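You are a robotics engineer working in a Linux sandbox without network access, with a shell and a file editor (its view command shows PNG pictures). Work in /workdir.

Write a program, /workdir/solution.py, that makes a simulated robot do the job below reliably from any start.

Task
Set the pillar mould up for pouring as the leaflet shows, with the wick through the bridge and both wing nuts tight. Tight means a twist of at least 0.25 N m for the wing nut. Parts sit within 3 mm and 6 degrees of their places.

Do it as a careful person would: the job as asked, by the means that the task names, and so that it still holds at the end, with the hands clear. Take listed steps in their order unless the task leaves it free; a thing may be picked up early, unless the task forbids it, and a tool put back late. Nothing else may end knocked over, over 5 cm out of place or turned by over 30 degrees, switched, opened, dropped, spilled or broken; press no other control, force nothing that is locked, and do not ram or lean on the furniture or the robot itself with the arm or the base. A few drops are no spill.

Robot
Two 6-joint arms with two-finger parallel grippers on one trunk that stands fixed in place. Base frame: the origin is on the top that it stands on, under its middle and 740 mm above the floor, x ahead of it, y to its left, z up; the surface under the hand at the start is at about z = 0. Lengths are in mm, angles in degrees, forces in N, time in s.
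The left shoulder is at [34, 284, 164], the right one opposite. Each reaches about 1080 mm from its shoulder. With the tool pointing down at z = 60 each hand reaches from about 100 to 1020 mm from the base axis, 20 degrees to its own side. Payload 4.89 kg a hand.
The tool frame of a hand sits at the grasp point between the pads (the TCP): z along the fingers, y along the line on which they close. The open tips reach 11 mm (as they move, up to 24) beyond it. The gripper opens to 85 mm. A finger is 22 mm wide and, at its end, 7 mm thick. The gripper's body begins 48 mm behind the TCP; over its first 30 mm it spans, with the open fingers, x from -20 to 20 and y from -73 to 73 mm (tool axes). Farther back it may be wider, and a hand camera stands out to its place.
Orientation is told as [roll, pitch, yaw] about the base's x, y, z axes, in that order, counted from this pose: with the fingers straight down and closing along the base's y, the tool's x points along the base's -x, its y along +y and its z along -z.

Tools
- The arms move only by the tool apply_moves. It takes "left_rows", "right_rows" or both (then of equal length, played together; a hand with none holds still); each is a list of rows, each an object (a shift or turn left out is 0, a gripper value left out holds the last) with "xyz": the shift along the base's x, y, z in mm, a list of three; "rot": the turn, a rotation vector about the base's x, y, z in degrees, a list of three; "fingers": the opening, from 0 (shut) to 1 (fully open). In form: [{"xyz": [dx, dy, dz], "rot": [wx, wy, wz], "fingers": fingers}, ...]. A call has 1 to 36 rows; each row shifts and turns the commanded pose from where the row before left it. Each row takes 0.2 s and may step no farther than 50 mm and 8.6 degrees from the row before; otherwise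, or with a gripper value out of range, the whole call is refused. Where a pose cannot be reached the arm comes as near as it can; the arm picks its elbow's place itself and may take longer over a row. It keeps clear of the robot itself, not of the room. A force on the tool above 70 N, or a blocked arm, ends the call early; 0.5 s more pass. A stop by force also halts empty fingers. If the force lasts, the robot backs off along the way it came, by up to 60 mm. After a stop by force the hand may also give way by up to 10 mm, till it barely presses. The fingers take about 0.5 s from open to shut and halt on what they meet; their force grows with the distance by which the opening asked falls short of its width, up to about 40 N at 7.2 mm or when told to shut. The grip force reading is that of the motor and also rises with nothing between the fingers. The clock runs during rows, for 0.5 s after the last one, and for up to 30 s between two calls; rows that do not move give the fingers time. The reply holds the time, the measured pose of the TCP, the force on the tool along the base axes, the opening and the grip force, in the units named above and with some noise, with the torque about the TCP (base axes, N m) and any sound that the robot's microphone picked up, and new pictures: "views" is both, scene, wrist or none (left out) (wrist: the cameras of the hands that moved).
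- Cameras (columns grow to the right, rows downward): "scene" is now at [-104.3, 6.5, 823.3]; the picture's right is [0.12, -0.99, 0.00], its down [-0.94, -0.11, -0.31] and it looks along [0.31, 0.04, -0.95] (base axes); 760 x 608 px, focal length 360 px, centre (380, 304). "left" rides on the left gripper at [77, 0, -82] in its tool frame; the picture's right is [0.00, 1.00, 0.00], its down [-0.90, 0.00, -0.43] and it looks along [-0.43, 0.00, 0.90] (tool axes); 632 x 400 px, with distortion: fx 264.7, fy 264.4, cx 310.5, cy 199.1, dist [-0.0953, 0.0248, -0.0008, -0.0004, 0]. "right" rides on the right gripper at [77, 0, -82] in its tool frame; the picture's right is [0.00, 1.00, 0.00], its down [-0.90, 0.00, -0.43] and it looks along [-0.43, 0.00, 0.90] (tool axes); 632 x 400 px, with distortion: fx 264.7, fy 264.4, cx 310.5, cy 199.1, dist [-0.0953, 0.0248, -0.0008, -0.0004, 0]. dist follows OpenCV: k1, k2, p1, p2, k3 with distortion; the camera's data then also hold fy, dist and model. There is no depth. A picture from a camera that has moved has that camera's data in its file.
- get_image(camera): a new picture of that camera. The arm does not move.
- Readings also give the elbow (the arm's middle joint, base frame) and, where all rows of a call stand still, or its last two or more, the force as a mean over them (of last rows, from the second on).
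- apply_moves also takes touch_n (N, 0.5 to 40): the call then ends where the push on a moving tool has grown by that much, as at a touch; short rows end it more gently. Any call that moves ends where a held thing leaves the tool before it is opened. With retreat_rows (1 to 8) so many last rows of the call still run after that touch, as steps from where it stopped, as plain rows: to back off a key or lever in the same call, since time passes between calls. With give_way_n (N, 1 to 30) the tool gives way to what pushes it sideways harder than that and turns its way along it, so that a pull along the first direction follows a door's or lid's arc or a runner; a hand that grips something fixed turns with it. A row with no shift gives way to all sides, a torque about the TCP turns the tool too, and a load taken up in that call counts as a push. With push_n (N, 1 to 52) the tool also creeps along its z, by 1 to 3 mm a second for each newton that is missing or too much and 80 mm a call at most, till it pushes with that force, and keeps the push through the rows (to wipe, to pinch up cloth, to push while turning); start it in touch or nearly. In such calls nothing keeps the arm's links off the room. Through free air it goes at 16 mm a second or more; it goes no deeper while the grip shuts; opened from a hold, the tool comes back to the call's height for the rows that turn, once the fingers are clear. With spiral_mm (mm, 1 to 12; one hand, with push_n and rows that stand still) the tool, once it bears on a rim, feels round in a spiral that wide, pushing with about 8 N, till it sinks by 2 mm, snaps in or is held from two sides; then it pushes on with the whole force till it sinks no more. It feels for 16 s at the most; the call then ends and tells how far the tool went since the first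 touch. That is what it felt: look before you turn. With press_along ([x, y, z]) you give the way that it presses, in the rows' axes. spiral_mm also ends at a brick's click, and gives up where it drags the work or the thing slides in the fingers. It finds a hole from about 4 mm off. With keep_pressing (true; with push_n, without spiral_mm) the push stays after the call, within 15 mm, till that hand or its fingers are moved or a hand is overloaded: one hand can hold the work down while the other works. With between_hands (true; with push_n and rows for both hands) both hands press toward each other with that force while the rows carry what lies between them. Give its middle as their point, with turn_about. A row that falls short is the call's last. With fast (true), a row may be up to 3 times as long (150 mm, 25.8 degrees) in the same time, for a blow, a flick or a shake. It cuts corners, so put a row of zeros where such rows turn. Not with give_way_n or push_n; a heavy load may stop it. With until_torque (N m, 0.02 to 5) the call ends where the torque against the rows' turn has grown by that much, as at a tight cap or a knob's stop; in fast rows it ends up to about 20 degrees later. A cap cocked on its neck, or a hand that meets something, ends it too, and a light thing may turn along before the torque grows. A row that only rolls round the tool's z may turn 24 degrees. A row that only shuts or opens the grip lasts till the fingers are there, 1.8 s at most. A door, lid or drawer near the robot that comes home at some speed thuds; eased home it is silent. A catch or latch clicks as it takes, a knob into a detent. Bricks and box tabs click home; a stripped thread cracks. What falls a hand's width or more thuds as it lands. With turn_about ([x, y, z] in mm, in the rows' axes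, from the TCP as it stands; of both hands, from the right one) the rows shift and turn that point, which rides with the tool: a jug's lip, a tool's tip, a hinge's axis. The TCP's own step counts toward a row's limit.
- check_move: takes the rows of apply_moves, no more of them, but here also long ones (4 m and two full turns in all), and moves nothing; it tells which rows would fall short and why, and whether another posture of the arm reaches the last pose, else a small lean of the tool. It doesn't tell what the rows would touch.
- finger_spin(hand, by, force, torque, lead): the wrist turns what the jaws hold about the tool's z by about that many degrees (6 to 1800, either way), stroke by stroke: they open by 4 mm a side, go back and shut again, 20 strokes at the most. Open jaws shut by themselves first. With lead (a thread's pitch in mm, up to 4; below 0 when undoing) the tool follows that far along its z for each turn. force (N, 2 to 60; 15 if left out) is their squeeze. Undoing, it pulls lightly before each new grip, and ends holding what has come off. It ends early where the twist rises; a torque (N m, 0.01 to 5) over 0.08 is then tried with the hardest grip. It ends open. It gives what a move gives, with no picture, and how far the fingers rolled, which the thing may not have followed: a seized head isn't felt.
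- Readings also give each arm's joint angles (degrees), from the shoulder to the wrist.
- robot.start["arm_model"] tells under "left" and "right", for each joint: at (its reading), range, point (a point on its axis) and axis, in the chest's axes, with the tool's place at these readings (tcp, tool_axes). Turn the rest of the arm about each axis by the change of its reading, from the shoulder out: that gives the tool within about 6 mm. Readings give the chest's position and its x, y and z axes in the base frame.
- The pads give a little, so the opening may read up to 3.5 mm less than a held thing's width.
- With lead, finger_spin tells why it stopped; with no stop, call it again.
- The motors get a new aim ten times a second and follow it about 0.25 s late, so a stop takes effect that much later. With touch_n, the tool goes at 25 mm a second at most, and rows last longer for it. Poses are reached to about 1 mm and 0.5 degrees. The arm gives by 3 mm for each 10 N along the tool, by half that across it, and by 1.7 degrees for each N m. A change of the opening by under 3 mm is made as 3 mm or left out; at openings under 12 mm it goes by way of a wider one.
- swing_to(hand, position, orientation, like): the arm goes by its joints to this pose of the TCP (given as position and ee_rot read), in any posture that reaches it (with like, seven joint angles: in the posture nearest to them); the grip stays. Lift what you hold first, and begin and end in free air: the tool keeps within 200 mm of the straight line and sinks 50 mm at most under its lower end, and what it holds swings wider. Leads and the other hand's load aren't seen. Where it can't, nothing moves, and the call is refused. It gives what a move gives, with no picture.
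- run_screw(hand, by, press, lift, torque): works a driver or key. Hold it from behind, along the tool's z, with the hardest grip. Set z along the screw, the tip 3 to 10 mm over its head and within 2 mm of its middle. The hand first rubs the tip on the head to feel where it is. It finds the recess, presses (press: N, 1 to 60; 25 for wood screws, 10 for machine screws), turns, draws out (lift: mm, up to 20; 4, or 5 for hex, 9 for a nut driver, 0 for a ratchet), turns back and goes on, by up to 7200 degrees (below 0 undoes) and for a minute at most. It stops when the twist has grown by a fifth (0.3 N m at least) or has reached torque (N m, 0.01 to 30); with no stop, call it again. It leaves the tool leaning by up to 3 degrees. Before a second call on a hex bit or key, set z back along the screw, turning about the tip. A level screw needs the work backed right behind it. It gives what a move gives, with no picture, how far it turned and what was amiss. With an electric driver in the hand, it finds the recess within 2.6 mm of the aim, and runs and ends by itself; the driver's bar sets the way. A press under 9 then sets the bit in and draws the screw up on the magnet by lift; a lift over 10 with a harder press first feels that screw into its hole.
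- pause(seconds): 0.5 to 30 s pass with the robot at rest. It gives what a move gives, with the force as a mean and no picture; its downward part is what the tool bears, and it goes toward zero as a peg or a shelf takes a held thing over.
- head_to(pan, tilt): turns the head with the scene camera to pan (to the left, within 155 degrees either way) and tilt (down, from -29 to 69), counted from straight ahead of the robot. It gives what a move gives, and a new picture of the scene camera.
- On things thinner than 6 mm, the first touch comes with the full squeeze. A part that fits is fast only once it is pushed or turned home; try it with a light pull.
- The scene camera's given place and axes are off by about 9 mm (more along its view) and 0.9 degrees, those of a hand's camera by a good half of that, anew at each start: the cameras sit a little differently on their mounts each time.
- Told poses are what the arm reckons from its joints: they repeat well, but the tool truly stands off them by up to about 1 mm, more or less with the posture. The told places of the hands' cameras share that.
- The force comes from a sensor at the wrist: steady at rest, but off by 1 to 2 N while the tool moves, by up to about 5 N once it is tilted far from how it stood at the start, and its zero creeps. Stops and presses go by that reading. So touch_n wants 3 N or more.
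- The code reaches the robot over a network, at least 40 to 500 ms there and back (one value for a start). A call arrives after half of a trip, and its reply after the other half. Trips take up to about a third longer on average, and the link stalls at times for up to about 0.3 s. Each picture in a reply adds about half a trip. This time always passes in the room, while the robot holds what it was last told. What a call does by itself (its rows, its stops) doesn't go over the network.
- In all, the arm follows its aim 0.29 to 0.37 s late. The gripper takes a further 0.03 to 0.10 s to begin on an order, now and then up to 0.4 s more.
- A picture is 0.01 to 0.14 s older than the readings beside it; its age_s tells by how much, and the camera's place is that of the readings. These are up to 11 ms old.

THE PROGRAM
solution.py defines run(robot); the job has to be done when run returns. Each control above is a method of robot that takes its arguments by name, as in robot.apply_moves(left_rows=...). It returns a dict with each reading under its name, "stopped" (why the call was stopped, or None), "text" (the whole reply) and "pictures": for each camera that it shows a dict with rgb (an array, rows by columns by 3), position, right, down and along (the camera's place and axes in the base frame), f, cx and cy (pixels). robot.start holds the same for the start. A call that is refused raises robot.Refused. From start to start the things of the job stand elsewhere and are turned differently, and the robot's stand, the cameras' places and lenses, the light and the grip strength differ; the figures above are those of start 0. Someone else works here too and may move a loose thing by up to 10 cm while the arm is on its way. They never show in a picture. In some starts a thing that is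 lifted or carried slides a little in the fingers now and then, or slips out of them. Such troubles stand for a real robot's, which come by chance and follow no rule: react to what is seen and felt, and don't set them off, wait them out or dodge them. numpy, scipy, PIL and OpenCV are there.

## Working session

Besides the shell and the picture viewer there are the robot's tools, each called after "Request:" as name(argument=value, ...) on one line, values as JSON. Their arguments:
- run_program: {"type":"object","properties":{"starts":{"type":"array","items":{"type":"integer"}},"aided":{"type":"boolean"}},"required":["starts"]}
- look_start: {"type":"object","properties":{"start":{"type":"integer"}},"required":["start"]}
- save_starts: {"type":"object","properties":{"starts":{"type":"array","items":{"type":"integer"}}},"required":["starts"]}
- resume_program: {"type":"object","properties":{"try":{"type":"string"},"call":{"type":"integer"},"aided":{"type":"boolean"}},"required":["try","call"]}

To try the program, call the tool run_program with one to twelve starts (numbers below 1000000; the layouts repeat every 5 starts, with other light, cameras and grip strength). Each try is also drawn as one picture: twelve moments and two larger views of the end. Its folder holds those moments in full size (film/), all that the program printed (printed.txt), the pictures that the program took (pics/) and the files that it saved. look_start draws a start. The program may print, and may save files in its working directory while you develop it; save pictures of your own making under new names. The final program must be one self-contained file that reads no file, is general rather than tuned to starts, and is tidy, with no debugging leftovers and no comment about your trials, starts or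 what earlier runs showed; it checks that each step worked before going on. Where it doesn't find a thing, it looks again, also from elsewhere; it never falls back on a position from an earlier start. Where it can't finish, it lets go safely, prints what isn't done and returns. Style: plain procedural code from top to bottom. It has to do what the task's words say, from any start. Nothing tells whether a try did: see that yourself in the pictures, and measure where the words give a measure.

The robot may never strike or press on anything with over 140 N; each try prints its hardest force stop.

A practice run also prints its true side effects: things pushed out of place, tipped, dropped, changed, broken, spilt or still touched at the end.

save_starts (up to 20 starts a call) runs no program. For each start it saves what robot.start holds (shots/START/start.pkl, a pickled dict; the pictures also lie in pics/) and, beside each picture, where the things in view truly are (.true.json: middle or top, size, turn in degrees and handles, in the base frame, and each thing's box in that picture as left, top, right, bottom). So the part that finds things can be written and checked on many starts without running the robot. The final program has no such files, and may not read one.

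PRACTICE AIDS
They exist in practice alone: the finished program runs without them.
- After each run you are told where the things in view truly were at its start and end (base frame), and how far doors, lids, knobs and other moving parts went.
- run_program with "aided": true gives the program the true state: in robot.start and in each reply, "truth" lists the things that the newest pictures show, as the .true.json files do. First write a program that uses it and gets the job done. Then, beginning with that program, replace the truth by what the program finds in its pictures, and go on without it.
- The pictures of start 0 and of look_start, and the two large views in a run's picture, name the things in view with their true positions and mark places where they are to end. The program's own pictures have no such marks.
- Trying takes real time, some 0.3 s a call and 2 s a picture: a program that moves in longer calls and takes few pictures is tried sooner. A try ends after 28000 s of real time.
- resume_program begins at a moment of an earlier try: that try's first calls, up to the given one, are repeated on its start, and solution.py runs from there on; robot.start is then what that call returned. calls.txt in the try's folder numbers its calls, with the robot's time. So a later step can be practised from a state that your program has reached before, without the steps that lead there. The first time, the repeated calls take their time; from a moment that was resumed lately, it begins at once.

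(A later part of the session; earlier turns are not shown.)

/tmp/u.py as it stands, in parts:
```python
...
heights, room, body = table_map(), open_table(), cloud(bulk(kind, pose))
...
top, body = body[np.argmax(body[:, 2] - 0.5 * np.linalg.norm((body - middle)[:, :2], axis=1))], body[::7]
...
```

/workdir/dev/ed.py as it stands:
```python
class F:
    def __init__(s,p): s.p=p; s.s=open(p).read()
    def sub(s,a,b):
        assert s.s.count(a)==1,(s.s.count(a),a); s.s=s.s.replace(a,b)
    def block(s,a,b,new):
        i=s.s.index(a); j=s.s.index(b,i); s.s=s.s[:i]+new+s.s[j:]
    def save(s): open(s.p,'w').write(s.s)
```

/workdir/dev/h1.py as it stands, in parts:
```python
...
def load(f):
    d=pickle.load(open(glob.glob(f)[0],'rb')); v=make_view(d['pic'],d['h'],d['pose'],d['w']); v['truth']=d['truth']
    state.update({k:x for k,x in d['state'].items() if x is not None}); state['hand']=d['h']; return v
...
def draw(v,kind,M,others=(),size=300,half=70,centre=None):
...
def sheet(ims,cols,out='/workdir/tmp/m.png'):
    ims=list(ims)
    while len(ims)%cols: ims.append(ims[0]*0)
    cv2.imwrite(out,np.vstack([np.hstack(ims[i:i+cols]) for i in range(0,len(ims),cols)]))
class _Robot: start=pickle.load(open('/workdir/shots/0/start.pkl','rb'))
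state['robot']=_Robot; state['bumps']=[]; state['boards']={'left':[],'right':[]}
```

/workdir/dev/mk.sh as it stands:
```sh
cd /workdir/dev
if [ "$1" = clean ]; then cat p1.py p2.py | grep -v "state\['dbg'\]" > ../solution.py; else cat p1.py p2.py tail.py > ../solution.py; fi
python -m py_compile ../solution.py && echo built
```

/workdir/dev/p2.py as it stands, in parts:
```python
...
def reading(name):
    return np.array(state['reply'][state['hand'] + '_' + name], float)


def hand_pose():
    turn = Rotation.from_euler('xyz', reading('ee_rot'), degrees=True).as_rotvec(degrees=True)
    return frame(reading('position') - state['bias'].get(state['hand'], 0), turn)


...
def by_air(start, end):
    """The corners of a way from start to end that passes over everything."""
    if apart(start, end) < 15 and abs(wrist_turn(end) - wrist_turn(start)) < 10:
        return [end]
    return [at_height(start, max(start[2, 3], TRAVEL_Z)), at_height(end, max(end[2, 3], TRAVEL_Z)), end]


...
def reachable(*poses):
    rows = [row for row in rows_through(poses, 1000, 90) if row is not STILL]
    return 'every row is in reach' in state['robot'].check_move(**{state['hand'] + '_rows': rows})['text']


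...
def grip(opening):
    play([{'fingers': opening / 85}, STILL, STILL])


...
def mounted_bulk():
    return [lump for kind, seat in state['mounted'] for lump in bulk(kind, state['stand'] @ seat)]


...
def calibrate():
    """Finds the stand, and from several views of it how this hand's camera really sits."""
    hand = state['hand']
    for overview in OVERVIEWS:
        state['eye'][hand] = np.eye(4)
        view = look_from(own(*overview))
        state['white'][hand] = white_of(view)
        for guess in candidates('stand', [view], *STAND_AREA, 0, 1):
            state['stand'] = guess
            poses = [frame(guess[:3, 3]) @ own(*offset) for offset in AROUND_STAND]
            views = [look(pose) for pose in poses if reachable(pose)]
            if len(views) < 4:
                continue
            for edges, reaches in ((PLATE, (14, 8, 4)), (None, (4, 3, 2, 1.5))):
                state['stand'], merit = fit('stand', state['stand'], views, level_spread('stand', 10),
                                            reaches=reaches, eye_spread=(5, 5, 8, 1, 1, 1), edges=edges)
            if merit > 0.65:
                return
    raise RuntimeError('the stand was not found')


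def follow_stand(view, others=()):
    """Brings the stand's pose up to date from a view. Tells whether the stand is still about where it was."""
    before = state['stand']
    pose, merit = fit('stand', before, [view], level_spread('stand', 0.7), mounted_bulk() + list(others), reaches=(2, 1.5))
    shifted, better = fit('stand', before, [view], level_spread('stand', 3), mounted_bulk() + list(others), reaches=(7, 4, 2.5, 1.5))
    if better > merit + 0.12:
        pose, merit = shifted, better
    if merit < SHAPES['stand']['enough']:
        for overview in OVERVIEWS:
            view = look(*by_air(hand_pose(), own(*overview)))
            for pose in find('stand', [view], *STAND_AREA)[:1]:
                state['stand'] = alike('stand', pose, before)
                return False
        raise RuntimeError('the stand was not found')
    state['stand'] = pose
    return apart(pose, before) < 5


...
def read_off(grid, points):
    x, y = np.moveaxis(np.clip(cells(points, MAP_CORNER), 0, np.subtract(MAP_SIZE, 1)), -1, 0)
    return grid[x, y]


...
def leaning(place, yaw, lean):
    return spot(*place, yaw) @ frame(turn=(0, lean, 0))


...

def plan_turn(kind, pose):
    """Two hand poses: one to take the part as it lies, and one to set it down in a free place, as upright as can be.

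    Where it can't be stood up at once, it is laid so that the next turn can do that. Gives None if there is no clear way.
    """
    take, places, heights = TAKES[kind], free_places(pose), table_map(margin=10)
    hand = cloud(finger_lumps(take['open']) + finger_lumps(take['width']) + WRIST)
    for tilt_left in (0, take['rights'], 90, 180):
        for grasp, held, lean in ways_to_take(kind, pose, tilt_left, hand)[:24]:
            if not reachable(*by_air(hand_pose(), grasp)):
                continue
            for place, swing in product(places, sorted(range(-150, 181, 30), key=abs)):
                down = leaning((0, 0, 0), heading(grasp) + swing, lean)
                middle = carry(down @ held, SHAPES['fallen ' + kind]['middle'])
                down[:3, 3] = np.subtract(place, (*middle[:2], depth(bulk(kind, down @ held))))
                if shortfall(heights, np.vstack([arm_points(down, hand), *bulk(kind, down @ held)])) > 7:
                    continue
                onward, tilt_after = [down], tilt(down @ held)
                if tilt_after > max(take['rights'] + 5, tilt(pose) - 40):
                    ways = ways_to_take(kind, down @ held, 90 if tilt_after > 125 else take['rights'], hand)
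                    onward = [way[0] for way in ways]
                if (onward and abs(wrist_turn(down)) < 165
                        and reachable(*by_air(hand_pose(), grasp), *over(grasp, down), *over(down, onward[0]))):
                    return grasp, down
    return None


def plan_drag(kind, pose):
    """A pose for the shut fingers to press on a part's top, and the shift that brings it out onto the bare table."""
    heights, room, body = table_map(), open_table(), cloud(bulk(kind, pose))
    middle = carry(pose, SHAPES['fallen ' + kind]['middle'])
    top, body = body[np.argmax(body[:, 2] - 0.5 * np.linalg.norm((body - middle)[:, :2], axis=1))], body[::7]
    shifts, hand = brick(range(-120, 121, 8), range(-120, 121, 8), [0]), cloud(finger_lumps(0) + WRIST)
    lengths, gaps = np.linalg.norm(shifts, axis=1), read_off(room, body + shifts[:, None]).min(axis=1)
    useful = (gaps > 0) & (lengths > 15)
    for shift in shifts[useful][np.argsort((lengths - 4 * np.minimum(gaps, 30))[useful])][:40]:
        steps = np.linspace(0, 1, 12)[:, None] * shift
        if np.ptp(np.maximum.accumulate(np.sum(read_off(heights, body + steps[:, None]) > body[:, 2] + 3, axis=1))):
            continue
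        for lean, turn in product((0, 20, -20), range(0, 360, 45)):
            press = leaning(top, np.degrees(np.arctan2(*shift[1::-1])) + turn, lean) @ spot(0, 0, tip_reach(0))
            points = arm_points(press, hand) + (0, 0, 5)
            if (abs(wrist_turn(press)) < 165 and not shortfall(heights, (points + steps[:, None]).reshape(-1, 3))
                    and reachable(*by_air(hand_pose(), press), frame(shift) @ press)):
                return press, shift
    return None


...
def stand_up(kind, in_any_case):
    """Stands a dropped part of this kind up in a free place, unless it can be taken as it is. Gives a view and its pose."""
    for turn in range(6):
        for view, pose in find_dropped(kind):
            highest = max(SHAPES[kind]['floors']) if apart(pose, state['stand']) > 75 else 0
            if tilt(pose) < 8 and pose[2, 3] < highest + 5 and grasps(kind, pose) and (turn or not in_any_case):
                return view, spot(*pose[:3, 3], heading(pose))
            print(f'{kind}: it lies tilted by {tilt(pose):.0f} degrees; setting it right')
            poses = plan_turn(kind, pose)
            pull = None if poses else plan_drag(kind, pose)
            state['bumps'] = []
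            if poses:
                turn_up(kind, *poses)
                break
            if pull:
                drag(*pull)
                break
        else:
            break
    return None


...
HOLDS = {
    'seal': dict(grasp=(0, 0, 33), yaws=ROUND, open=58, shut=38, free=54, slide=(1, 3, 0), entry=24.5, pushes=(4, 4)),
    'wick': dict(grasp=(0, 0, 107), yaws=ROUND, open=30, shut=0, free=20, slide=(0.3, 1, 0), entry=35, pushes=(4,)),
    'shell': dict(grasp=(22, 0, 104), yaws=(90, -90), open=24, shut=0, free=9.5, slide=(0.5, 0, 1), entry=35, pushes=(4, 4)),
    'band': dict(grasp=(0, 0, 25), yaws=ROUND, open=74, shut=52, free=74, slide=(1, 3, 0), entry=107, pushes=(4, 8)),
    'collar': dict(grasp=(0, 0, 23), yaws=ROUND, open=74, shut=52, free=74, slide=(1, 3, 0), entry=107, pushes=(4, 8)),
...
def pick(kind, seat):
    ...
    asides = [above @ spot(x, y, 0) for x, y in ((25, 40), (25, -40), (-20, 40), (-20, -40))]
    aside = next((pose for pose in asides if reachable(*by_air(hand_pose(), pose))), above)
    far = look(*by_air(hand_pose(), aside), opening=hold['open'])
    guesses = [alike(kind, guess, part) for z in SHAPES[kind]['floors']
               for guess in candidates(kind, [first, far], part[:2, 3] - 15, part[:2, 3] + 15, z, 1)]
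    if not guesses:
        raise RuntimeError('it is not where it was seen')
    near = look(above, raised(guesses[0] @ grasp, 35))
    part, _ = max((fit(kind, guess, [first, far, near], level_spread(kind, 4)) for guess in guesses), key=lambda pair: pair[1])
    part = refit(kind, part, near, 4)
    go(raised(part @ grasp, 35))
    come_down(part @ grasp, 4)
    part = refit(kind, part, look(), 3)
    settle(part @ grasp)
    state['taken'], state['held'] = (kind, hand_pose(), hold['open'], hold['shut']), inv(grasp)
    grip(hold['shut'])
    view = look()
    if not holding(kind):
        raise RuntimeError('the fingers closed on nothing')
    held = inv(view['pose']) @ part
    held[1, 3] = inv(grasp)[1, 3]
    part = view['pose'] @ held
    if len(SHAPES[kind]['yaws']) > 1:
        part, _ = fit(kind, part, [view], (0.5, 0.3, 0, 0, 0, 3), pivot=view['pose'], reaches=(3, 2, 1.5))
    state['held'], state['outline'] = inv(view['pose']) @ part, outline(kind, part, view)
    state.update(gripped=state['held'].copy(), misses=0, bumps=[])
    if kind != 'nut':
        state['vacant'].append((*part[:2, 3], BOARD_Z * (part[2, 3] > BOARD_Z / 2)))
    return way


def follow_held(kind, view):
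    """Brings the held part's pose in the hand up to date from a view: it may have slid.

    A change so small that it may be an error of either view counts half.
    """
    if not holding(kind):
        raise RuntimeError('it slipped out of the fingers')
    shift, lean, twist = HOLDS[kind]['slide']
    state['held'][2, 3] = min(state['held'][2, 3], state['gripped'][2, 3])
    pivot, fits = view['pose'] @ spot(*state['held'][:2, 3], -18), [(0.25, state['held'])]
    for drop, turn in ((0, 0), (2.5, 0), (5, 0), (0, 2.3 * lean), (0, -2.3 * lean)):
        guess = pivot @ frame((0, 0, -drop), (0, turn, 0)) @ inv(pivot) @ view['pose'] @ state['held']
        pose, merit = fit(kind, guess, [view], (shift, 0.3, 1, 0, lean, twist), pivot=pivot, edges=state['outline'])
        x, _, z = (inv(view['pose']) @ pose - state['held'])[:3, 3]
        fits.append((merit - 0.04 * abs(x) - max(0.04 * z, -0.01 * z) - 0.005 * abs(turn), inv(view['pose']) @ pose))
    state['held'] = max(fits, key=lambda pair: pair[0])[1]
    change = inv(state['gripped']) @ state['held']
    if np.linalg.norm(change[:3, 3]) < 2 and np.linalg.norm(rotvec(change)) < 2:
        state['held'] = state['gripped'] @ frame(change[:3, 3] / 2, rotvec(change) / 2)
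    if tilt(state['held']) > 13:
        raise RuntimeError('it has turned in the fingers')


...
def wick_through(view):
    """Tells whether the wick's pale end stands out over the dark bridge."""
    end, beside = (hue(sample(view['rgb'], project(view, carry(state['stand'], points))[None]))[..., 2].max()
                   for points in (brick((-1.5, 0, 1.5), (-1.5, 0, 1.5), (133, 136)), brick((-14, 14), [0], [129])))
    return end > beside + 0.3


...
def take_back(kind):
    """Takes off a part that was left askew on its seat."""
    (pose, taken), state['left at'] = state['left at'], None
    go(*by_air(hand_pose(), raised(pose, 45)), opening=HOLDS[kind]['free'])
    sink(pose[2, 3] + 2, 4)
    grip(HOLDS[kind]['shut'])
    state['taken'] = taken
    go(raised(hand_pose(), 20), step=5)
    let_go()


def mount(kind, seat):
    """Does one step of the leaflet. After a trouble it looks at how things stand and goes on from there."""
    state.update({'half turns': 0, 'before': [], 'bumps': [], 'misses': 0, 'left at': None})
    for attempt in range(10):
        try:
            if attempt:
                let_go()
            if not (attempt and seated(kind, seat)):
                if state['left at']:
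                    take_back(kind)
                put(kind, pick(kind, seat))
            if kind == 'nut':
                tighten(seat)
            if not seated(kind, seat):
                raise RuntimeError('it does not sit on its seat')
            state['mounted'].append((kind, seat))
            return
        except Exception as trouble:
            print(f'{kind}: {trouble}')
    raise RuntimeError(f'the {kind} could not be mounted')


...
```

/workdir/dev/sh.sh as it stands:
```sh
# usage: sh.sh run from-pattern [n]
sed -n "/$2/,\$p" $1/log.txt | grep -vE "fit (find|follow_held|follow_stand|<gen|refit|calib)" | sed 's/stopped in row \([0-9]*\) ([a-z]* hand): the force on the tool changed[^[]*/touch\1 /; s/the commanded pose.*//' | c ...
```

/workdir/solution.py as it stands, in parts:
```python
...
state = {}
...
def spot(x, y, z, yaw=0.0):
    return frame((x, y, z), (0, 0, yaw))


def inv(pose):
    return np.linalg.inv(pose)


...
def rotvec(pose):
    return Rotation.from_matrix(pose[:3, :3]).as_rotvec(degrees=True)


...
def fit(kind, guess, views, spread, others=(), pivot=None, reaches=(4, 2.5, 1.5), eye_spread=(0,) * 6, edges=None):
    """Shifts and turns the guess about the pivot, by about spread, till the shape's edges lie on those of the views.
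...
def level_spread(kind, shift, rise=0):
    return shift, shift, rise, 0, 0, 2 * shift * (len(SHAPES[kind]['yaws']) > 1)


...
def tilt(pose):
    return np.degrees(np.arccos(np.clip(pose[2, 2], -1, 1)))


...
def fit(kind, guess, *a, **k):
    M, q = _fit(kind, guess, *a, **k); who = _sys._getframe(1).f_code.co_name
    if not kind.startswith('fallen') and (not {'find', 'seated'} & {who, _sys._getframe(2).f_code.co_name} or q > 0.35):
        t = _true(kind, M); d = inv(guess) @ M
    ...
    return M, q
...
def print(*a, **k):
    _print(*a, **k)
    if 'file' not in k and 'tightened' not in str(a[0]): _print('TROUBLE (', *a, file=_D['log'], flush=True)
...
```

```bash
cd /workdir/runs; for s in 111 123 125; do echo "#### $s"; grep -E "=====|INJECT|TROUBLE|ANY|TURN|DRAG|FAILED|PLAN" 053_start$s/log.txt | grep -vE "ANY.* q 0\.(0|1|2[0-6])" | cut -c1-190 | head -48; done
```

```text
#### 111
===== seal
   PLAN seal yaw 120 lean [0. 0. 0.] gap 17
===== wick
   PLAN wick yaw 90 lean [0. 0. 0.] gap 20
===== shell
   PLAN shell yaw 72 lean [0. 0. 0.] gap 43
INJECT shell row 11 24 foot [235.3 149.3  27.3]
TROUBLE ( shell: dropped on purpose
   PLAN shell yaw 113 lean [0. 0. 0.] gap 38
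===== shell
   PLAN shell yaw 69 lean [0. 0. 0.] gap 124
INJECT shell row 35 46 foot [117.9  39.7  30.1]
TROUBLE ( shell: dropped on purpose
   ANY shell at [ 93.  -26.9] q 0.43 [ 85.3 -18.5  14.2] tilt 90 xz -0.99 [([85.0, -18.0, 14.0], 90), ([214.0, 14.0, 62.0], 0)]
TROUBLE ( shell: it lies tilted by 90 degrees; setting it right
   TURN none
   DRAG (array([ 94.3, -21.6,  50.3]), -27, array([  8., -24.,   0.]))
   ANY shell at [ 93.6 -28.1] q 0.45 [ 84.8 -19.9  14.7] tilt 89 xz -0.99 [([85.0, -20.0, 14.0], 90), ([214.0, 14.0, 62.0], 0)]
TROUBLE ( shell: it lies tilted by 89 degrees; setting it right
   TURN none
   DRAG (array([ 88. , -19. ,  52.7]), 169, array([ 16., -24.,   0.]))
   ANY shell at [ 97.3 -31. ] q 0.51 [ 93.4 -23.   14.3] tilt 89 xz -0.99 [([93.0, -23.0, 14.0], 90), ([214.0, 14.0, 62.0], 0)]
TROUBLE ( shell: it lies tilted by 89 degrees; setting it right
   TURN none
   DRAG (array([ 95. , -22. ,  51.7]), 162, array([  8., -16.,   0.]))
   ANY shell at [ 98.1 -31.9] q 0.52 [ 94.  -23.1  13.8] tilt 90 xz -0.99 [([94.0, -23.0, 14.0], 90), ([214.0, 14.0, 62.0], 0)]
TROUBLE ( shell: it lies tilted by 90 degrees; setting it right
   TURN none
   DRAG (array([ 95. , -22. ,  50.7]), 162, array([  8., -16.,   0.]))
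   ANY shell at [ 98.6 -31.7] q 0.52 [ 95.  -23.2  14.5] tilt 89 xz -1.00 [([95.0, -23.0, 14.0], 90), ([214.0, 14.0, 62.0], 0)]
TROUBLE ( shell: it lies tilted by 89 degrees; setting it right
   TURN none
   DRAG (array([ 96. , -22. ,  51.7]), 153, array([  8., -24.,   0.]))
   ANY shell at [ 98.5 -32. ] q 0.52 [ 94.8 -23.2  14.6] tilt 89 xz -0.99 [([95.0, -23.0, 14.0], 90), ([214.0, 14.0, 62.0], 0)]
TROUBLE ( shell: it lies tilted by 89 degrees; setting it right
   TURN none
   DRAG (array([ 96. , -22. ,  51.7]), 162, array([  8., -16.,   0.]))
TROUBLE ( shell: it was not found standing anywhere
   ANY shell at [ 98.8 -32.3] q 0.51 [ 94.9 -23.5  14.2] tilt 89 xz -0.99 [([95.0, -23.0, 14.0], 90), ([214.0, 14.0, 62.0], 0)]
TROUBLE ( shell: it lies tilted by 89 degrees; setting it right
   TURN none
   DRAG (array([ 96. , -22. ,  51.7]), 162, array([  8., -16.,   0.]))
   ANY shell at [ 98.1 -31.7] q 0.51 [ 95.2 -23.5  14.5] tilt 89 xz -0.99 [([95.0, -23.0, 14.0], 90), ([214.0, 14.0, 62.0], 0)]
TROUBLE ( shell: it lies tilted by 89 degrees; setting it right
   TURN none
   DRAG (array([ 92. , -23. ,  52.7]), 162, array([  8., -16.,   0.]))
   ANY shell at [ 98.3 -31.6] q 0.51 [ 95.1 -23.5  14.2] tilt 89 xz -0.99 [([95.0, -23.0, 14.0], 90), ([214.0, 14.0, 62.0], 0)]
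TROUBLE ( shell: it lies tilted by 89 degrees; setting it right
#### 123
===== seal
   PLAN seal yaw 90 lean [0. 0. 0.] gap 11
===== wick
   PLAN wick yaw 90 lean [0. 0. 0.] gap 20
===== shell
   PLAN shell yaw 80 lean [0. 0. 0.] gap 43
INJECT shell row 5 18 foot [227.4 165.   28. ]
TROUBLE ( shell: dropped on purpose
   ANY shell at [172.6 153.1] q 0.37 [176.8 159.2  17.8] tilt 91 xz 1.00 [([258.0, 287.0, 57.0], 0), ([176.0, 159.0, 20.0], 90)]
TROUBLE ( shell: it lies tilted by 91 degrees; setting it right
   TURN ([183.0, 160.0, 33.0], 7, -5) ([233.0, 207.0, 42.0], 37, -5)
   ANY shell at [230.6 201.4] q 0.48 [228.3 202.5  25.4] tilt 89 xz 0.99 [([258.0, 287.0, 57.0], 0), ([229.0, 201.0, 26.0], 90)]
TROUBLE ( shell: it lies tilted by 89 degrees; setting it right
   TURN ([230.0, 203.0, 35.0], 37, -35) ([152.0, 208.0, 55.0], -53, 54)
TROUBLE ( shell: the arm was stopped on its way: stopped in row 14 (right hand): the held thing left the tool; the commanded pose is now the measured one
   ANY shell at [105.  265.2] q 0.47 [104.6 264.3  23.8] tilt 91 xz 0.99 [([258.0, 287.0, 57.0], 0), ([106.0, 265.0, 26.0], 90)]
TROUBLE ( shell: it lies tilted by 91 degrees; setting it right
   TURN ([109.0, 260.0, 33.0], 125, 5) ([147.0, 210.0, 35.0], 95, 4)
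TROUBLE ( shell: the arm was stopped on its way: stopped in row 18 (right hand): the held thing left the tool; the commanded pose is now the measured one
   ANY shell at [149.4 211.3] q 0.49 [152.  212.3  22.4] tilt 92 xz 0.99 [([258.0, 287.0, 57.0], 0), ([150.0, 213.0, 26.0], 90)]
TROUBLE ( shell: it lies tilted by 92 degrees; setting it right
   TURN ([151.0, 206.0, 35.0], -89, -25) ([86.0, 151.0, 41.0], 61, 62)
   PLAN shell yaw 151 lean [0. 0. 0.] gap 42
===== shell
   PLAN shell yaw 78 lean [0. 0. 0.] gap 119
INJECT shell row 31 49 foot [151.8 172.5  27.7]
TROUBLE ( shell: dropped on purpose
   ANY shell at [164.8 130.1] q 0.71 [167.1 128.6  13.8] tilt 91 xz -1.00 [([166.0, 128.0, 14.0], 90), ([166.0, 20.0, 62.0], 0)]
TROUBLE ( shell: it lies tilted by 91 degrees; setting it right
   TURN none
   DRAG (array([173.7, 134.5,  49.3]), 34, array([-80.,  16.,   0.]))
   ANY shell at [121.7 134.9] q 0.71 [120.7 138.4  13.8] tilt 91 xz -0.99 [([120.0, 138.0, 14.0], 90), ([166.0, 20.0, 62.0], 0)]
TROUBLE ( shell: it lies tilted by 91 degrees; setting it right
   TURN ([117.0, 141.0, 33.0], 163, -5) ([71.0, 133.0, 33.0], -167, -4)
   ANY shell at [ 79.7 127.5] q 0.72 [ 76.9 128.1  14. ] tilt 90 xz -0.99 [([77.0, 128.0, 14.0], 90), ([166.0, 20.0, 62.0], 0)]
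TROUBLE ( shell: it lies tilted by 90 degrees; setting it right
   TURN ([76.0, 127.0, 31.0], -167, -25) ([88.0, 146.0, 44.0], 43, 65)
TROUBLE ( shell: the arm was stopped on its way: stopped in row 6 (right hand): the held thing left the tool; the commanded pose is now the measured one
   ANY shell at [ 16.7 122.8] q 0.73 [ 13.  124.3  14. ] tilt 90 xz -0.99 [([13.0, 124.0, 14.0], 90), ([166.0, 20.0, 62.0], 0)]
TROUBLE ( shell: it lies tilted by 90 degrees; setting it right
   TURN ([14.0, 124.0, 30.0], 18, 45) ([55.0, 95.0, 46.0], -72, -45)
   PLAN shell yaw 26 lean [0. 0. 0.] gap 34
===== band
   PLAN band yaw -120 lean [ 0.  0. -0.] gap 15
INJECT band row 35 39 foot [202.1  19.7 155.3]
TROUBLE ( band: dropped on purpose
   PLAN band yaw -90 lean [0. 0. 0.] gap 40
===== collar
#### 125
===== seal
   PLAN seal yaw 150 lean [0. 0. 0.] gap 21
===== wick
   PLAN wick yaw 90 lean [0. 0. 0.] gap 32
===== shell
   PLAN shell yaw 97 lean [0. 0. 0.] gap 43
INJECT shell row 4 18 foot [236.7 170.   28.4]
TROUBLE ( shell: dropped on purpose
   ANY shell at [184.9 162.2] q 0.30 [188.1 166.1  21.9] tilt 90 xz 0.98 [([208.0, 300.0, 57.0], 0), ([187.0, 168.0, 20.0], 90)]
TROUBLE ( shell: it lies tilted by 90 degrees; setting it right
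   TURN ([191.0, 168.0, 35.0], 11, 15) ([122.0, 202.0, 38.0], -49, 15)
   ANY shell at [118.1 200.8] q 0.48 [120.4 204.5  23.4] tilt 89 xz 0.98 [([208.0, 300.0, 57.0], 0), ([118.0, 203.0, 26.0], 90)]
TROUBLE ( shell: it lies tilted by 89 degrees; setting it right
   TURN ([123.0, 199.0, 35.0], -49, -25) ([72.0, 109.0, 40.0], 131, 64)
   ANY shell at [ 56.  126.6] q 0.70 [ 53.  141.9  15. ] tilt 88 xz -0.99 [([208.0, 300.0, 57.0], 0), ([52.0, 141.0, 14.0], 90)]
TROUBLE ( shell: it lies tilted by 88 degrees; setting it right
   TURN ([54.0, 139.0, 35.0], -58, -25) ([89.0, 118.0, 46.0], 62, 58)
   PLAN shell yaw 141 lean [0. 0. 0.] gap 42
===== shell
   PLAN shell yaw 91 lean [0. 0. 0.] gap 103
TROUBLE ( shell: dropped on purpose
   ANY shell at [129.9 106.5] q 0.77 [136.6 112.7  23.8] tilt 77 xz -0.93 [([136.0, 112.0, 23.0], 79), ([201.0, 32.0, 62.0], 0)]
TROUBLE ( shell: it lies tilted by 77 degrees; setting it right
   TURN ([134.0, 120.0, 40.0], -87, -5) ([120.0, 212.0, 52.0], -87, -5)
   ANY shell at [124.8 200.4] q 0.70 [127.5 200.   26.5] tilt 94 xz -0.98 [([127.0, 200.0, 27.0], 95), ([201.0, 32.0, 62.0], 0)]
TROUBLE ( shell: it lies tilted by 94 degrees; setting it right
   TURN ([126.0, 197.0, 41.0], -88, 55) ([133.0, 212.0, 59.0], -148, -40)
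TROUBLE ( shell: the arm was stopped on its way: stopped in row 17 (right hand): the force on the tool changed by as much as was asked; the commanded pose now lies on the row's line, as far 
   ANY shell at [138.9 248.8] q 0.78 [138.2 250.   26. ] tilt 90 xz -1.00 [([137.0, 250.0, 26.0], 90), ([201.0, 32.0, 62.0], 0)]
TROUBLE ( shell: it lies tilted by 90 degrees; setting it right
   TURN ([139.0, 250.0, 43.0], -92, 35) ([134.0, 195.0, 57.0], 148, -55)
TROUBLE ( shell: the fingers met something on their way down
   ANY shell at [138.8 248.8] q 0.78 [138.2 249.9  25.9] tilt 90 xz -1.00 [([137.0, 250.0, 26.0], 90), ([201.0, 32.0, 62.0], 0)]
TROUBLE ( shell: it lies tilted by 90 degrees; setting it right
   TURN none
   DRAG None
TROUBLE ( shell: it was not found standing anywhere
   ANY shell at [138.8 248.9] q 0.78 [138.3 250.   26.1] tilt 90 xz -1.00 [([137.0, 250.0, 26.0], 90), ([201.0, 32.0, 62.0], 0)]
TROUBLE ( shell: it lies tilted by 90 degrees; setting it right
   TURN ([139.0, 250.0, 43.0], -92, 35) ([134.0, 195.0, 57.0], 148, -55)
TROUBLE ( shell: the fingers met something on their way down
   ANY shell at [138.9 248.6] q 0.78 [138.4 250.   26. ] tilt 90 xz -1.00 [([137.0, 250.0, 26.0], 90), ([201.0, 32.0, 62.0], 0)]
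TROUBLE ( shell: it lies tilted by 90 degrees; setting it right
   TURN none
   DRAG None
   PLAN shell yaw -48 lean [0. 0. 0.] gap 58
TROUBLE ( shell: it is not where it was seen
   ANY shell at [138.8 248.7] q 0.75 [138.2 250.   26.1] tilt 90 xz -1.00 [([137.0, 250.0, 26.0], 90), ([201.0, 32.0, 62.0], 0)]
```

```bash
cd /workdir/runs; sh ../dev/sh.sh 053_start123 "INJECT band" 110 | grep -v "fit pick" | cut -c1-150; grep -A12 -m1 "DRAG (array(\[ 88" 053_start111/log.txt | cut -c1-200 | head -6;  grep -A5 -m1 "TURN (\[139.0, 250" 053_start125/log.txt | cut -c1-220; grep -A5 -m1 "TURN (\[126.0, 197" 053_start125/log.txt | cut -c1-220
```

```text
INJECT band row 35 39 foot [202.1  19.7 155.3]
TROUBLE ( band: dropped on purpose
LOOK 141_band_seated t 1269.0 [152.4  19.1 200. ] yaw -92 w 0.0
LOOK 142_band_seated t 1272.9 [151.3  19.5 200. ] yaw -107 w 0.0
LOOK 143_band_seated t 1279.0 [153.6  19.8 199.5] yaw -7 w 0.0
LOOK 144_band_look_from t 1283.7 [ 149.9 -229.6  288.9] yaw -90 w 84.8
   CHANGES [] [([315.0, 26.0, 8.0], 180)]
LOOK 145_band_look_from t 1287.2 [150.1  19.6 289.7] yaw -90 w 84.8
   CHANGES [(422, [314.0, 28.0])] [([315.0, 26.0, 8.0], 180)]
LOOK 146_band_look_from t 1293.0 [333.6  27.8 200.7] yaw -0 w 84.8
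LOOK 147_band_find_dropped t 1295.8 [334.4  68.  190. ] yaw 50 w 84.8
LOOK 148_band_find_dropped t 1298.6 [323.8 -41.9 199.6] yaw -0 w 84.8
LOOK 149_band_find_dropped t 1301.2 [343.9 -21.9 239.9] yaw -45 w 84.8
   PLAN band yaw -90 lean [0. 0. 0.] gap 40
LOOK 150_band_pick t 1306.1 [355.8  -0.7 174.8] yaw -90 w 74.1
LOOK 151_band_pick t 1308.8 [315.3  27.7  72.7] yaw -90 w 74.1
   come_down 6 ok [316.4  23.8  37.6] yaw -90 F [-1.5  0.2  0.3] Tz 0.04 w 74.1 
   sink 13 ok [316.1  23.7  23.9] yaw -90 F [-1.2  0.5  0.4] Tz 0.03 w 74.1 
LOOK 152_band_pick t 1317.3 [316.1  23.7  23.9] yaw -90 w 74.1
   grip 3 ok [316.4  24.2  25.1] yaw -90 F [-1.3  0.6  0. ] Tz 0.02 w 57.5 
LOOK 153_band_pick t 1325.9 [316.4  24.2  25.1] yaw -90 w 57.5
   WAY band ground 20 [118, 88, 58, 40, 81, 115, 125, 146, 156, 156, 156, 156]
   bring 31 ok [152.2  18.3 180.9] yaw -89 F [-0.9  0.3  0. ] Tz 0.04 w 57.5 
LOOK 154_band_put t 1347.9 [152.3  18.2 180.9] yaw -89 w 57.5
   HELD band [ -0.1   0.2 -25. ] [-0.3 -0.4 -0. ] true [ -0.8  -0.5 -24.9] yaw -27 tilt 180
LOOK 155_band_put t 1352.7 [152.6  18.3 138. ] yaw -88 w 57.5
   HELD band [ -0.1   0.1 -25. ] [-0.3 -0.2 -0. ] true [ -0.5  -0.8 -25. ] yaw -28 tilt 179
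   sink 46 ok [152.7  18.2  93. ] yaw -89 F [-1.5  0.9 -0.1] Tz 0.03 w 57.5 
   grip 3 ok [152.8  18.2  92.9] yaw -89 F [-1.5  1.  -0.2] Tz 0.03 w 74.1 
LOOK 156_band_seated t 1374.9 [151.9  18.9 200.1] yaw -89 w 74.1
   fit seated band q 0.56 [152.6  18.5  61.8] moved [-0.  -0.1  0.8] [0. 0. 0.] err [ 0.6 -0.5  0.8] yaw 28 tilt 180
===== collar
LOOK 157_collar_look_from t 1378.5 [ 150.3 -230.2  289.9] yaw -90 w 85.3
LOOK 158_collar_look_from t 1384.8 [149.6  20.  289.8] yaw -90 w 85.3
   PLAN collar yaw -90 lean [0. 0. 0.] gap 14
LOOK 159_collar_pick t 1389.5 [ 194.3 -256.5  175.3] yaw -90 w 74.1
LOOK 160_collar_pick t 1392.2 [ 154.9 -229.9   69.5] yaw -90 w 74.1
   come_down 6 ok [ 154.2 -230.8   47.8] yaw -90 F [-1.   0.   0.5] Tz 0.03 w 74.1 
   sink 13 ok [ 154.2 -230.9   35.1] yaw -90 F [-1.2  0.3 -0.2] Tz 0.03 w 74.1 
LOOK 161_collar_pick t 1400.7 [ 154.2 -230.9   35.2] yaw -90 w 74.1
   grip 3 ok [ 154.3 -231.2   35.6] yaw -90 F [-1.6  0.1  2.5] Tz 0.01 w 57.5 
LOOK 162_collar_pick t 1404.4 [ 154.3 -231.2   35.6] yaw -90 w 57.5
   WAY collar ground 20 [29, 29, 29, 29, 29, 29, 29, 29, 37, 41, 41, 30, 30, 29, 29, 29, 42, 87, 120, 148, 156, 157, 157, 156]
   bring 45 ok [152.6  18.7 179.8] yaw -88 F [-0.3  0.2 -1.3] Tz 0.03 w 57.5 
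LOOK 163_collar_put t 1431.1 [152.7  18.7 179.8] yaw -88 w 57.5
   HELD collar [ -0.1  -0.  -23.4] [-0.2 -0.5 -0. ] true [ -1.3  -0.8 -23.8] yaw -10 tilt 0
LOOK 164_collar_put t 1435.9 [153.3  17.4 136.7] yaw -89 w 57.5
   HELD collar [ -0.4   0.  -23.3] [-0.2 -0.5 -0. ] true [ -1.4  -0.2 -23.8] yaw -9 tilt 0
   sink 18 touch18 [152.4  17.3 122.1] yaw -89 F [-0.7  0.   0.6] Tz 0.01 w 57.5 
   grip 3 ok [152.4  17.3 122.1] yaw -88 F [-1.3  0.1  0.2] Tz 0.02 w 74.3 
LOOK 165_collar_seated t 1451.1 [152.1  18.3 199.6] yaw -88 w 74.3
   fit seated collar q 0.83 [152.5  18.1  99.2] moved [ 0.5 -0.4  0.2] [0. 0. 0.] err [ 0.5 -0.9  0.2] yaw 10 tilt 0
===== bridge
LOOK 166_bridge_look_from t 1454.9 [ 150.2 -230.3  290.4] yaw -90 w 85.3
LOOK 167_bridge_look_from t 1461.5 [150.3  19.7 290. ] yaw -90 w 85.3
   PLAN bridge yaw -100 lean [0. 0. 0.] gap 76
LOOK 168_bridge_pick t 1466.1 [ 281.7 -230.8  174.8] yaw -100 w 40.0
LOOK 169_bridge_pick t 1468.9 [ 246.8 -200.7   80.6] yaw -100 w 40.0
   come_down 6 ok [ 246.1 -198.5   57.8] yaw -100 F [-1.   0.6 -0.1] Tz 0.02 w 40.0 
   sink 12 ok [ 246.8 -198.9   45.8] yaw -100 F [-0.5  0.  -0.7] Tz 0.03 w 40.0 
LOOK 170_bridge_pick t 1477.4 [ 246.8 -198.9   45.8] yaw -100 w 40.0
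   grip 3 ok [ 246.7 -200.3   46. ] yaw -99 F [-1.   0.9 -0.3] Tz 0.01 w 18.1 
LOOK 171_bridge_pick t 1485.8 [ 246.7 -200.3   46. ] yaw -99 w 18.1
   WAY bridge ground 20 [28, 28, 28, 28, 28, 28, 28, 28, 28, 28, 28, 49, 93, 113, 139, 150, 160, 160, 160]
INJECT bridge row 14 30 foot [257.9 -44.9  48.3]
TROUBLE ( bridge: dropped on purpose
LOOK 172_bridge_seated t 1508.3 [153.1  19.4 199.9] yaw -87 w 0.0
LOOK 173_bridge_seated t 1512.3 [152.9  18.2 199.8] yaw -107 w 0.0
LOOK 174_bridge_seated t 1518.4 [152.7  17.7 200. ] yaw -7 w 0.0
LOOK 175_bridge_look_from t 1523.1 [ 150.5 -229.3  289.7] yaw -90 w 84.8
   CHANGES [(280, [259.0, -98.0])] [([258.0, -43.0, 10.0], 5)]
LOOK 176_bridge_look_from t 1526.5 [150.7  19.5 289.4] yaw -90 w 84.8
   CHANGES [(1683, [253.0, -32.0])] [([258.0, -43.0, 10.0], 5)]
LOOK 177_bridge_look_from t 1532.4 [272.4 -31.7 200.1] yaw -0 w 84.8
LOOK 178_bridge_find_dropped t 1535.2 [273.6   7.7 190.2] yaw 50 w 84.8
LOOK 179_bridge_find_dropped t 1538.0 [ 262.7 -102.5  200. ] yaw 0 w 84.8
LOOK 180_bridge_find_dropped t 1540.6 [284.4 -81.7 240.6] yaw -45 w 85.3
   PLAN bridge yaw -85 lean [0. 0. 0.] gap 16
LOOK 181_bridge_pick t 1546.5 [299.4 -65.6 174.8] yaw -85 w 40.5
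LOOK 182_bridge_pick t 1549.4 [257.  -41.4  80.7] yaw -84 w 40.5
   come_down 6 ok [258.4 -44.3  49.6] yaw -86 F [-1.6  0.3  0.9] Tz 0.02 w 40.5 
   sink 12 ok [259.  -44.6  37.8] yaw -86 F [-1.1  0.   0.2] Tz 0.04 w 40.5 
LOOK 183_bridge_pick t 1558.0 [259.  -44.6  37.8] yaw -86 w 40.5
   grip 3 ok [258.9 -43.6  37.1] yaw -87 F [-0.7  0.2  0.2] Tz 0.01 w 18.1 
LOOK 184_bridge_pick t 1566.5 [258.9 -43.6  37.1] yaw -87 w 18.1
   WAY bridge ground 20 [61, 94, 117, 139, 151, 160, 160, 160]
   bring 19 ok [152.7  17.7 184.6] yaw -89 F [-0.5  0.4 -1.1] Tz 0.03 w 18.1 
LOOK 185_bridge_put t 1580.6 [152.8  17.7 184.5] yaw -89 w 18.1
   HELD bridge [ -0.7   0.2 -25.7] [ 0.1 -0.4 -0. ] true [ -0.4  -0.9 -37.5] yaw 1 tilt 5
LOOK 186_bridge_put t 1584.0 [152.4  18.7 175.5] yaw -89 w 18.1
   HELD bridge [ -0.3   0.1 -26. ] [ 0.1 -0.5 -0. ] true [  0.1  -0.2 -36.5] yaw 1 tilt 5
   go 2 stopped in row 2 (left hand): the held thing left the tool; the comman [153.3  17.6 174.5] yaw -89 F [-1.6 -0.1  0.7] Tz 0.01 w 0.0 
TROUBLE ( bridge: the arm was stopped on its way: stopped in row 2 (left hand): the held thing left the tool; 
LOOK 187_bridge_seated t 1591.8 [153.3  17.8 200.7] yaw -89 w 0.0
LOOK 188_bridge_seated t 1595.8 [153.4  19.  199.5] yaw -107 w 0.0
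LOOK 189_bridge_seated t 1601.9 [153.   18.  199.8] yaw -7 w 0.0
   sink 43 ok [153.   18.8 149.2] yaw -89 F [-1.  -0.4 -0.1] Tz 0.02 w 40.0 
   grip 3 ok [151.6  18.9 148.6] yaw -88 F [-5.4 -0.3  0.3] Tz 0.06 w 10.8 
   WAY bridge ground 20 [161, 161, 140, 139, 123, 89, 61, 33]
   bring 18 touch12 [229.3  -5.1 136.3] yaw -92 F [-1.   0.5  2.6] Tz 0.06 w 8.8 
TROUBLE ( bridge: the arm was stopped on its way: touch12 
   WAY bridge ground 20 [79, 51, 29]
   bring 9 touch2 [230.1  -6.  136.6] yaw -92 F [-0.7 -0.2  1.4] Tz 0.04 w 8.4 
TROUBLE ( bridge: the arm was stopped on its way: touch2 
   WAY bridge ground 20 [63, 41, 29, 29]
   bring 10 touch2 [231.1  -6.1 136.7] yaw -93 F [ 1.1 -0.9  1.4] Tz 0.02 w 8.0 
TROUBLE ( bridge: the arm was stopped on its way: touch2 
   WAY bridge ground 20 [53, 31, 29]
   DRAG (array([ 88. , -19. ,  52.7]), 169, array([ 16., -24.,   0.]))
   sink 23 ok [ 88.  -18.3  44.7] yaw 169 F [0.7 0.7 0.3] Tz 0.01 w 0.0 
   drag 6 ok [104.3 -42.3  33.6] yaw 169 F [0.4 0.7 0.4] Tz 0.01 w 0.0 
LOOK 073_shell_look_from t 565.5 [150.9 230.6 289.6] yaw 90 w 85.2
   CHANGES [(494, [305.0, 310.0])] [([93.0, -23.0, 14.0], 90), ([214.0, 14.0, 62.0], 0)]
LOOK 074_shell_look_from t 569.0 [151.1 -20.5 289.8] yaw 89 w 85.2
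   TURN ([139.0, 250.0, 43.0], -92, 35) ([134.0, 195.0, 57.0], 148, -55)
   come_down 26 stopped in row 26 (right hand): the arm was blocked (forearm on someth [142.7 254.   60.9] yaw -92 F [ 0.8 -0.2  0.2] Tz 0.07 w 73.9 
TROUBLE ( shell: the fingers met something on their way down
LOOK 102_shell_seated t 1002.7 [189.1  30.4 200.2] yaw -0 w 73.9
   fit follow_stand stand q 0.79 [188.5  30.4   0. ] moved [-0.3 -0.2  0. ] [ 0.  0. -0.] err [0.5 0.4 0. ] yaw 0 tilt 0
   fit follow_stand stand q 0.79 [188.5  30.4   0. ] moved [-0.3 -0.2  0. ] [ 0.  0. -0.] err [0.5 0.4 0. ] yaw 0 tilt 0
   TURN ([126.0, 197.0, 41.0], -88, 55) ([133.0, 212.0, 59.0], -148, -40)
   come_down 26 ok [126.1 197.4  49.4] yaw -88 F [0.4 0.5 0.6] Tz 0.06 w 74.4 
   sink 13 ok [126.3 197.5  35.6] yaw -88 F [-0.4  0.5  0. ] Tz -0.04 w 74.4 
   grip 3 ok [126.  197.7  39.8] yaw -88 F [-0.1  0.8 -0.1] Tz 0.01 w 54.5 
   go 22 stopped in row 17 (right hand): the force on the tool changed by as mu [133.9 212.6 109.8] yaw -149 F [-0.1 -1.1 -2.6] Tz -0.12 w 47.5 
TROUBLE ( shell: the arm was stopped on its way: stopped in row 17 (right hand): the force on the tool changed by as much as was asked; the commanded pose now lies on the row's line, as far along as the tool got
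```

View /workdir/runs/053_start123/film.png

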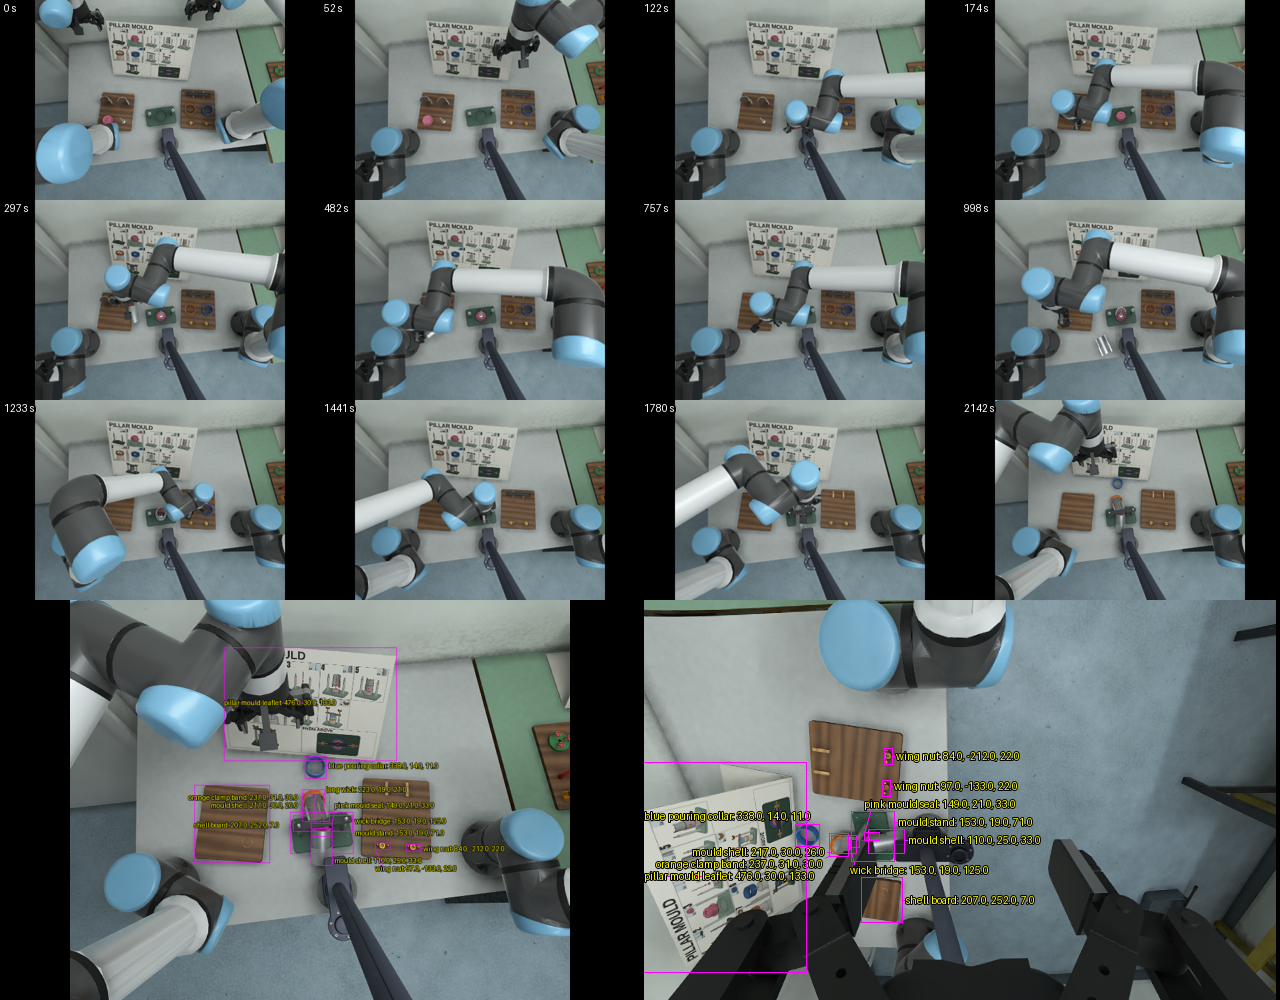

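```bash
cd /workdir/dev; cp p2.py p2_v8.py; cat > /tmp/e.py <<'E'
from ed import F
b=F('p2.py')
b.sub('''def plan_turn(kind, pose):''','''def untried(pose):
    """Tells whether no grasp or drag like this one has been tried on the dropped part yet."""
    changes_from = [inv(other) @ pose for other in state['tried']]
    return all(np.linalg.norm(change[:3, 3]) > 10 or np.linalg.norm(rotvec(change)) > 25 for change in changes_from)


def plan_turn(kind, pose):'''.replace('changes_from','offsets').replace('change[','offset[').replace('(change)','(offset)').replace('for change in','for offset in'))
b.sub("""            if not reachable(*by_air(hand_pose(), grasp)):
                continue
""","""            if not (untried(grasp) and reachable(*by_air(hand_pose(), grasp))):
                continue
""")
b.sub("""                    return grasp, down
""","""                    state['tried'].append(grasp)
                    return grasp, down
""")
b.sub("(lengths > 15)","(lengths > 30)")
b.sub("""        steps = np.linspace(0, 1, 12)[:, None] * shift
        if np.ptp(np.maximum.accumulate(np.sum(read_off(heights, body + steps[:, None]) > body[:, 2] + 3, axis=1))):
            continue
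""","""        steps, bearing = np.linspace(0, 1, 12)[:, None] * shift, np.degrees(np.arctan2(shift[1], shift[0]))
        caught = np.sum(read_off(heights, body + steps[:, None]) > body[:, 2] + 3, axis=1)
        if caught.max() > caught[0] or not untried(spot(*middle, bearing)):
            continue
""")
b.sub("leaning(top, np.degrees(np.arctan2(*shift[1::-1])) + turn, lean)","leaning(top, bearing + turn, lean)")
b.sub("""                return press, shift
""","""                state['tried'].append(spot(*middle, bearing))
                return press, shift
""")
b.sub("[useful])][:40]:","[useful])][:120]:")
b.sub("""print(f'{kind}: it lies tilted by {tilt(pose):.0f} degrees; setting it right')""","""print(f'{kind}: it cannot be taken as it lies, tilted by {tilt(pose):.0f} degrees; setting it right')""")
b.sub("'bumps': [], 'misses': 0,","'bumps': [], 'tried': [], 'misses': 0,")
b.sub("""    part, _ = max((fit(kind, guess, [first, far, near], level_spread(kind, 4)) for guess in guesses), key=lambda pair: pair[1])
""","""    spread = level_spread(kind, 4, rise=4 if dropped else 0)
    part, _ = max((fit(kind, guess, [first, far, near], spread) for guess in guesses), key=lambda pair: pair[1])
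    part[2, 3] = max(part[2, 3], 0)
""")
b.sub("state.update(gripped=state['held'].copy(), misses=0, bumps=[])","state.update(gripped=state['held'].copy(), width=reading('gripper_width'), misses=0, bumps=[], tried=[])")
b.sub("""    grip(HOLDS[kind]['shut'])
    state['taken'] = taken
""","""    grip(HOLDS[kind]['shut'])
    if abs(reading('gripper_width') - state['width']) > 2.5:
        grip(HOLDS[kind]['free'])
        raise RuntimeError('the fingers did not get hold of it over its seat')
    state['taken'] = taken
""")
b.save()
E
PYTHONPATH=. python /tmp/e.py && cat > /tmp/v.py <<'E'
exec(open('/workdir/dev/h1.py').read())
ims=[]
for i in (186,187,188,189):
    v=load(f'/workdir/runs/053_start123/{i}_*'); ims.append(draw(v,'bridge',state['stand']@spot(0,0,121),size=340,half=130,centre=(153,19,125)))
    print([(t['name'],t['centre'],t['tilt'],t['yaw']) for t in v['truth'] if 'wick' in t['name']], wick_through(v))
sheet(ims,4)
E
python /tmp/v.py; sed -i "s/state\['bumps'\]=\[\];/state['bumps']=[]; state['tried']=[];/" h1.py; python /tmp/u.py | head -4; python -m pyflakes --version; sh mk.sh clean; awk 'length>130' ../solution.py
```

```text
[('long wick', [152.0, 19.0, 85.0], 0, -141.0), ('wick bridge', [152.0, 19.0, 149.0], 5, -88.0)] False
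[('long wick', [152.0, 19.0, 85.0], 0, -141.0), ('wick bridge', [149.0, 19.0, 141.0], 51, -89.0)] False
[('long wick', [152.0, 19.0, 85.0], 0, -141.0), ('wick bridge', [149.0, 19.0, 141.0], 51, -89.0)] False
[('long wick', [152.0, 19.0, 85.0], 0, -141.0), ('wick bridge', [149.0, 19.0, 141.0], 51, -89.0)] False
[(1636, array([62.5, 65.1])), (661, array([50.7, 96.2])), (340, array([280.1, 336.2]))]
0.6548037738350042 [43.1 66.9 14.8] 88.78177976987395 -0.9935387000447355
None
(([46.0, 69.0, 53.0], 69, 0), array([24., 64.,  0.]))
built
    shifted, better = fit('stand', before, [view], level_spread('stand', 3), mounted_bulk() + list(others), reaches=(7, 4, 2.5, 1.5))
python3.13: No module named pyflakes
```

View /workdir/tmp/m.png

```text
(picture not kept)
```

```bash
cd /workdir/dev; cat > /tmp/e.py <<'E'
from ed import F
b=F('p2.py')
b.sub("""    before = state['stand']
    pose, merit = fit('stand', before, [view], level_spread('stand', 0.7), mounted_bulk() + list(others), reaches=(2, 1.5))
    shifted, better = fit('stand', before, [view], level_spread('stand', 3), mounted_bulk() + list(others), reaches=(7, 4, 2.5, 1.5))
""","""    before, lumps = state['stand'], mounted_bulk() + list(others)
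    pose, merit = fit('stand', before, [view], level_spread('stand', 0.7), lumps, reaches=(2, 1.5))
    shifted, better = fit('stand', before, [view], level_spread('stand', 3), lumps, reaches=(7, 4, 2.5, 1.5))
""")
b.save()
E
PYTHONPATH=. python /tmp/e.py; sh mk.sh
```

```text
built
```

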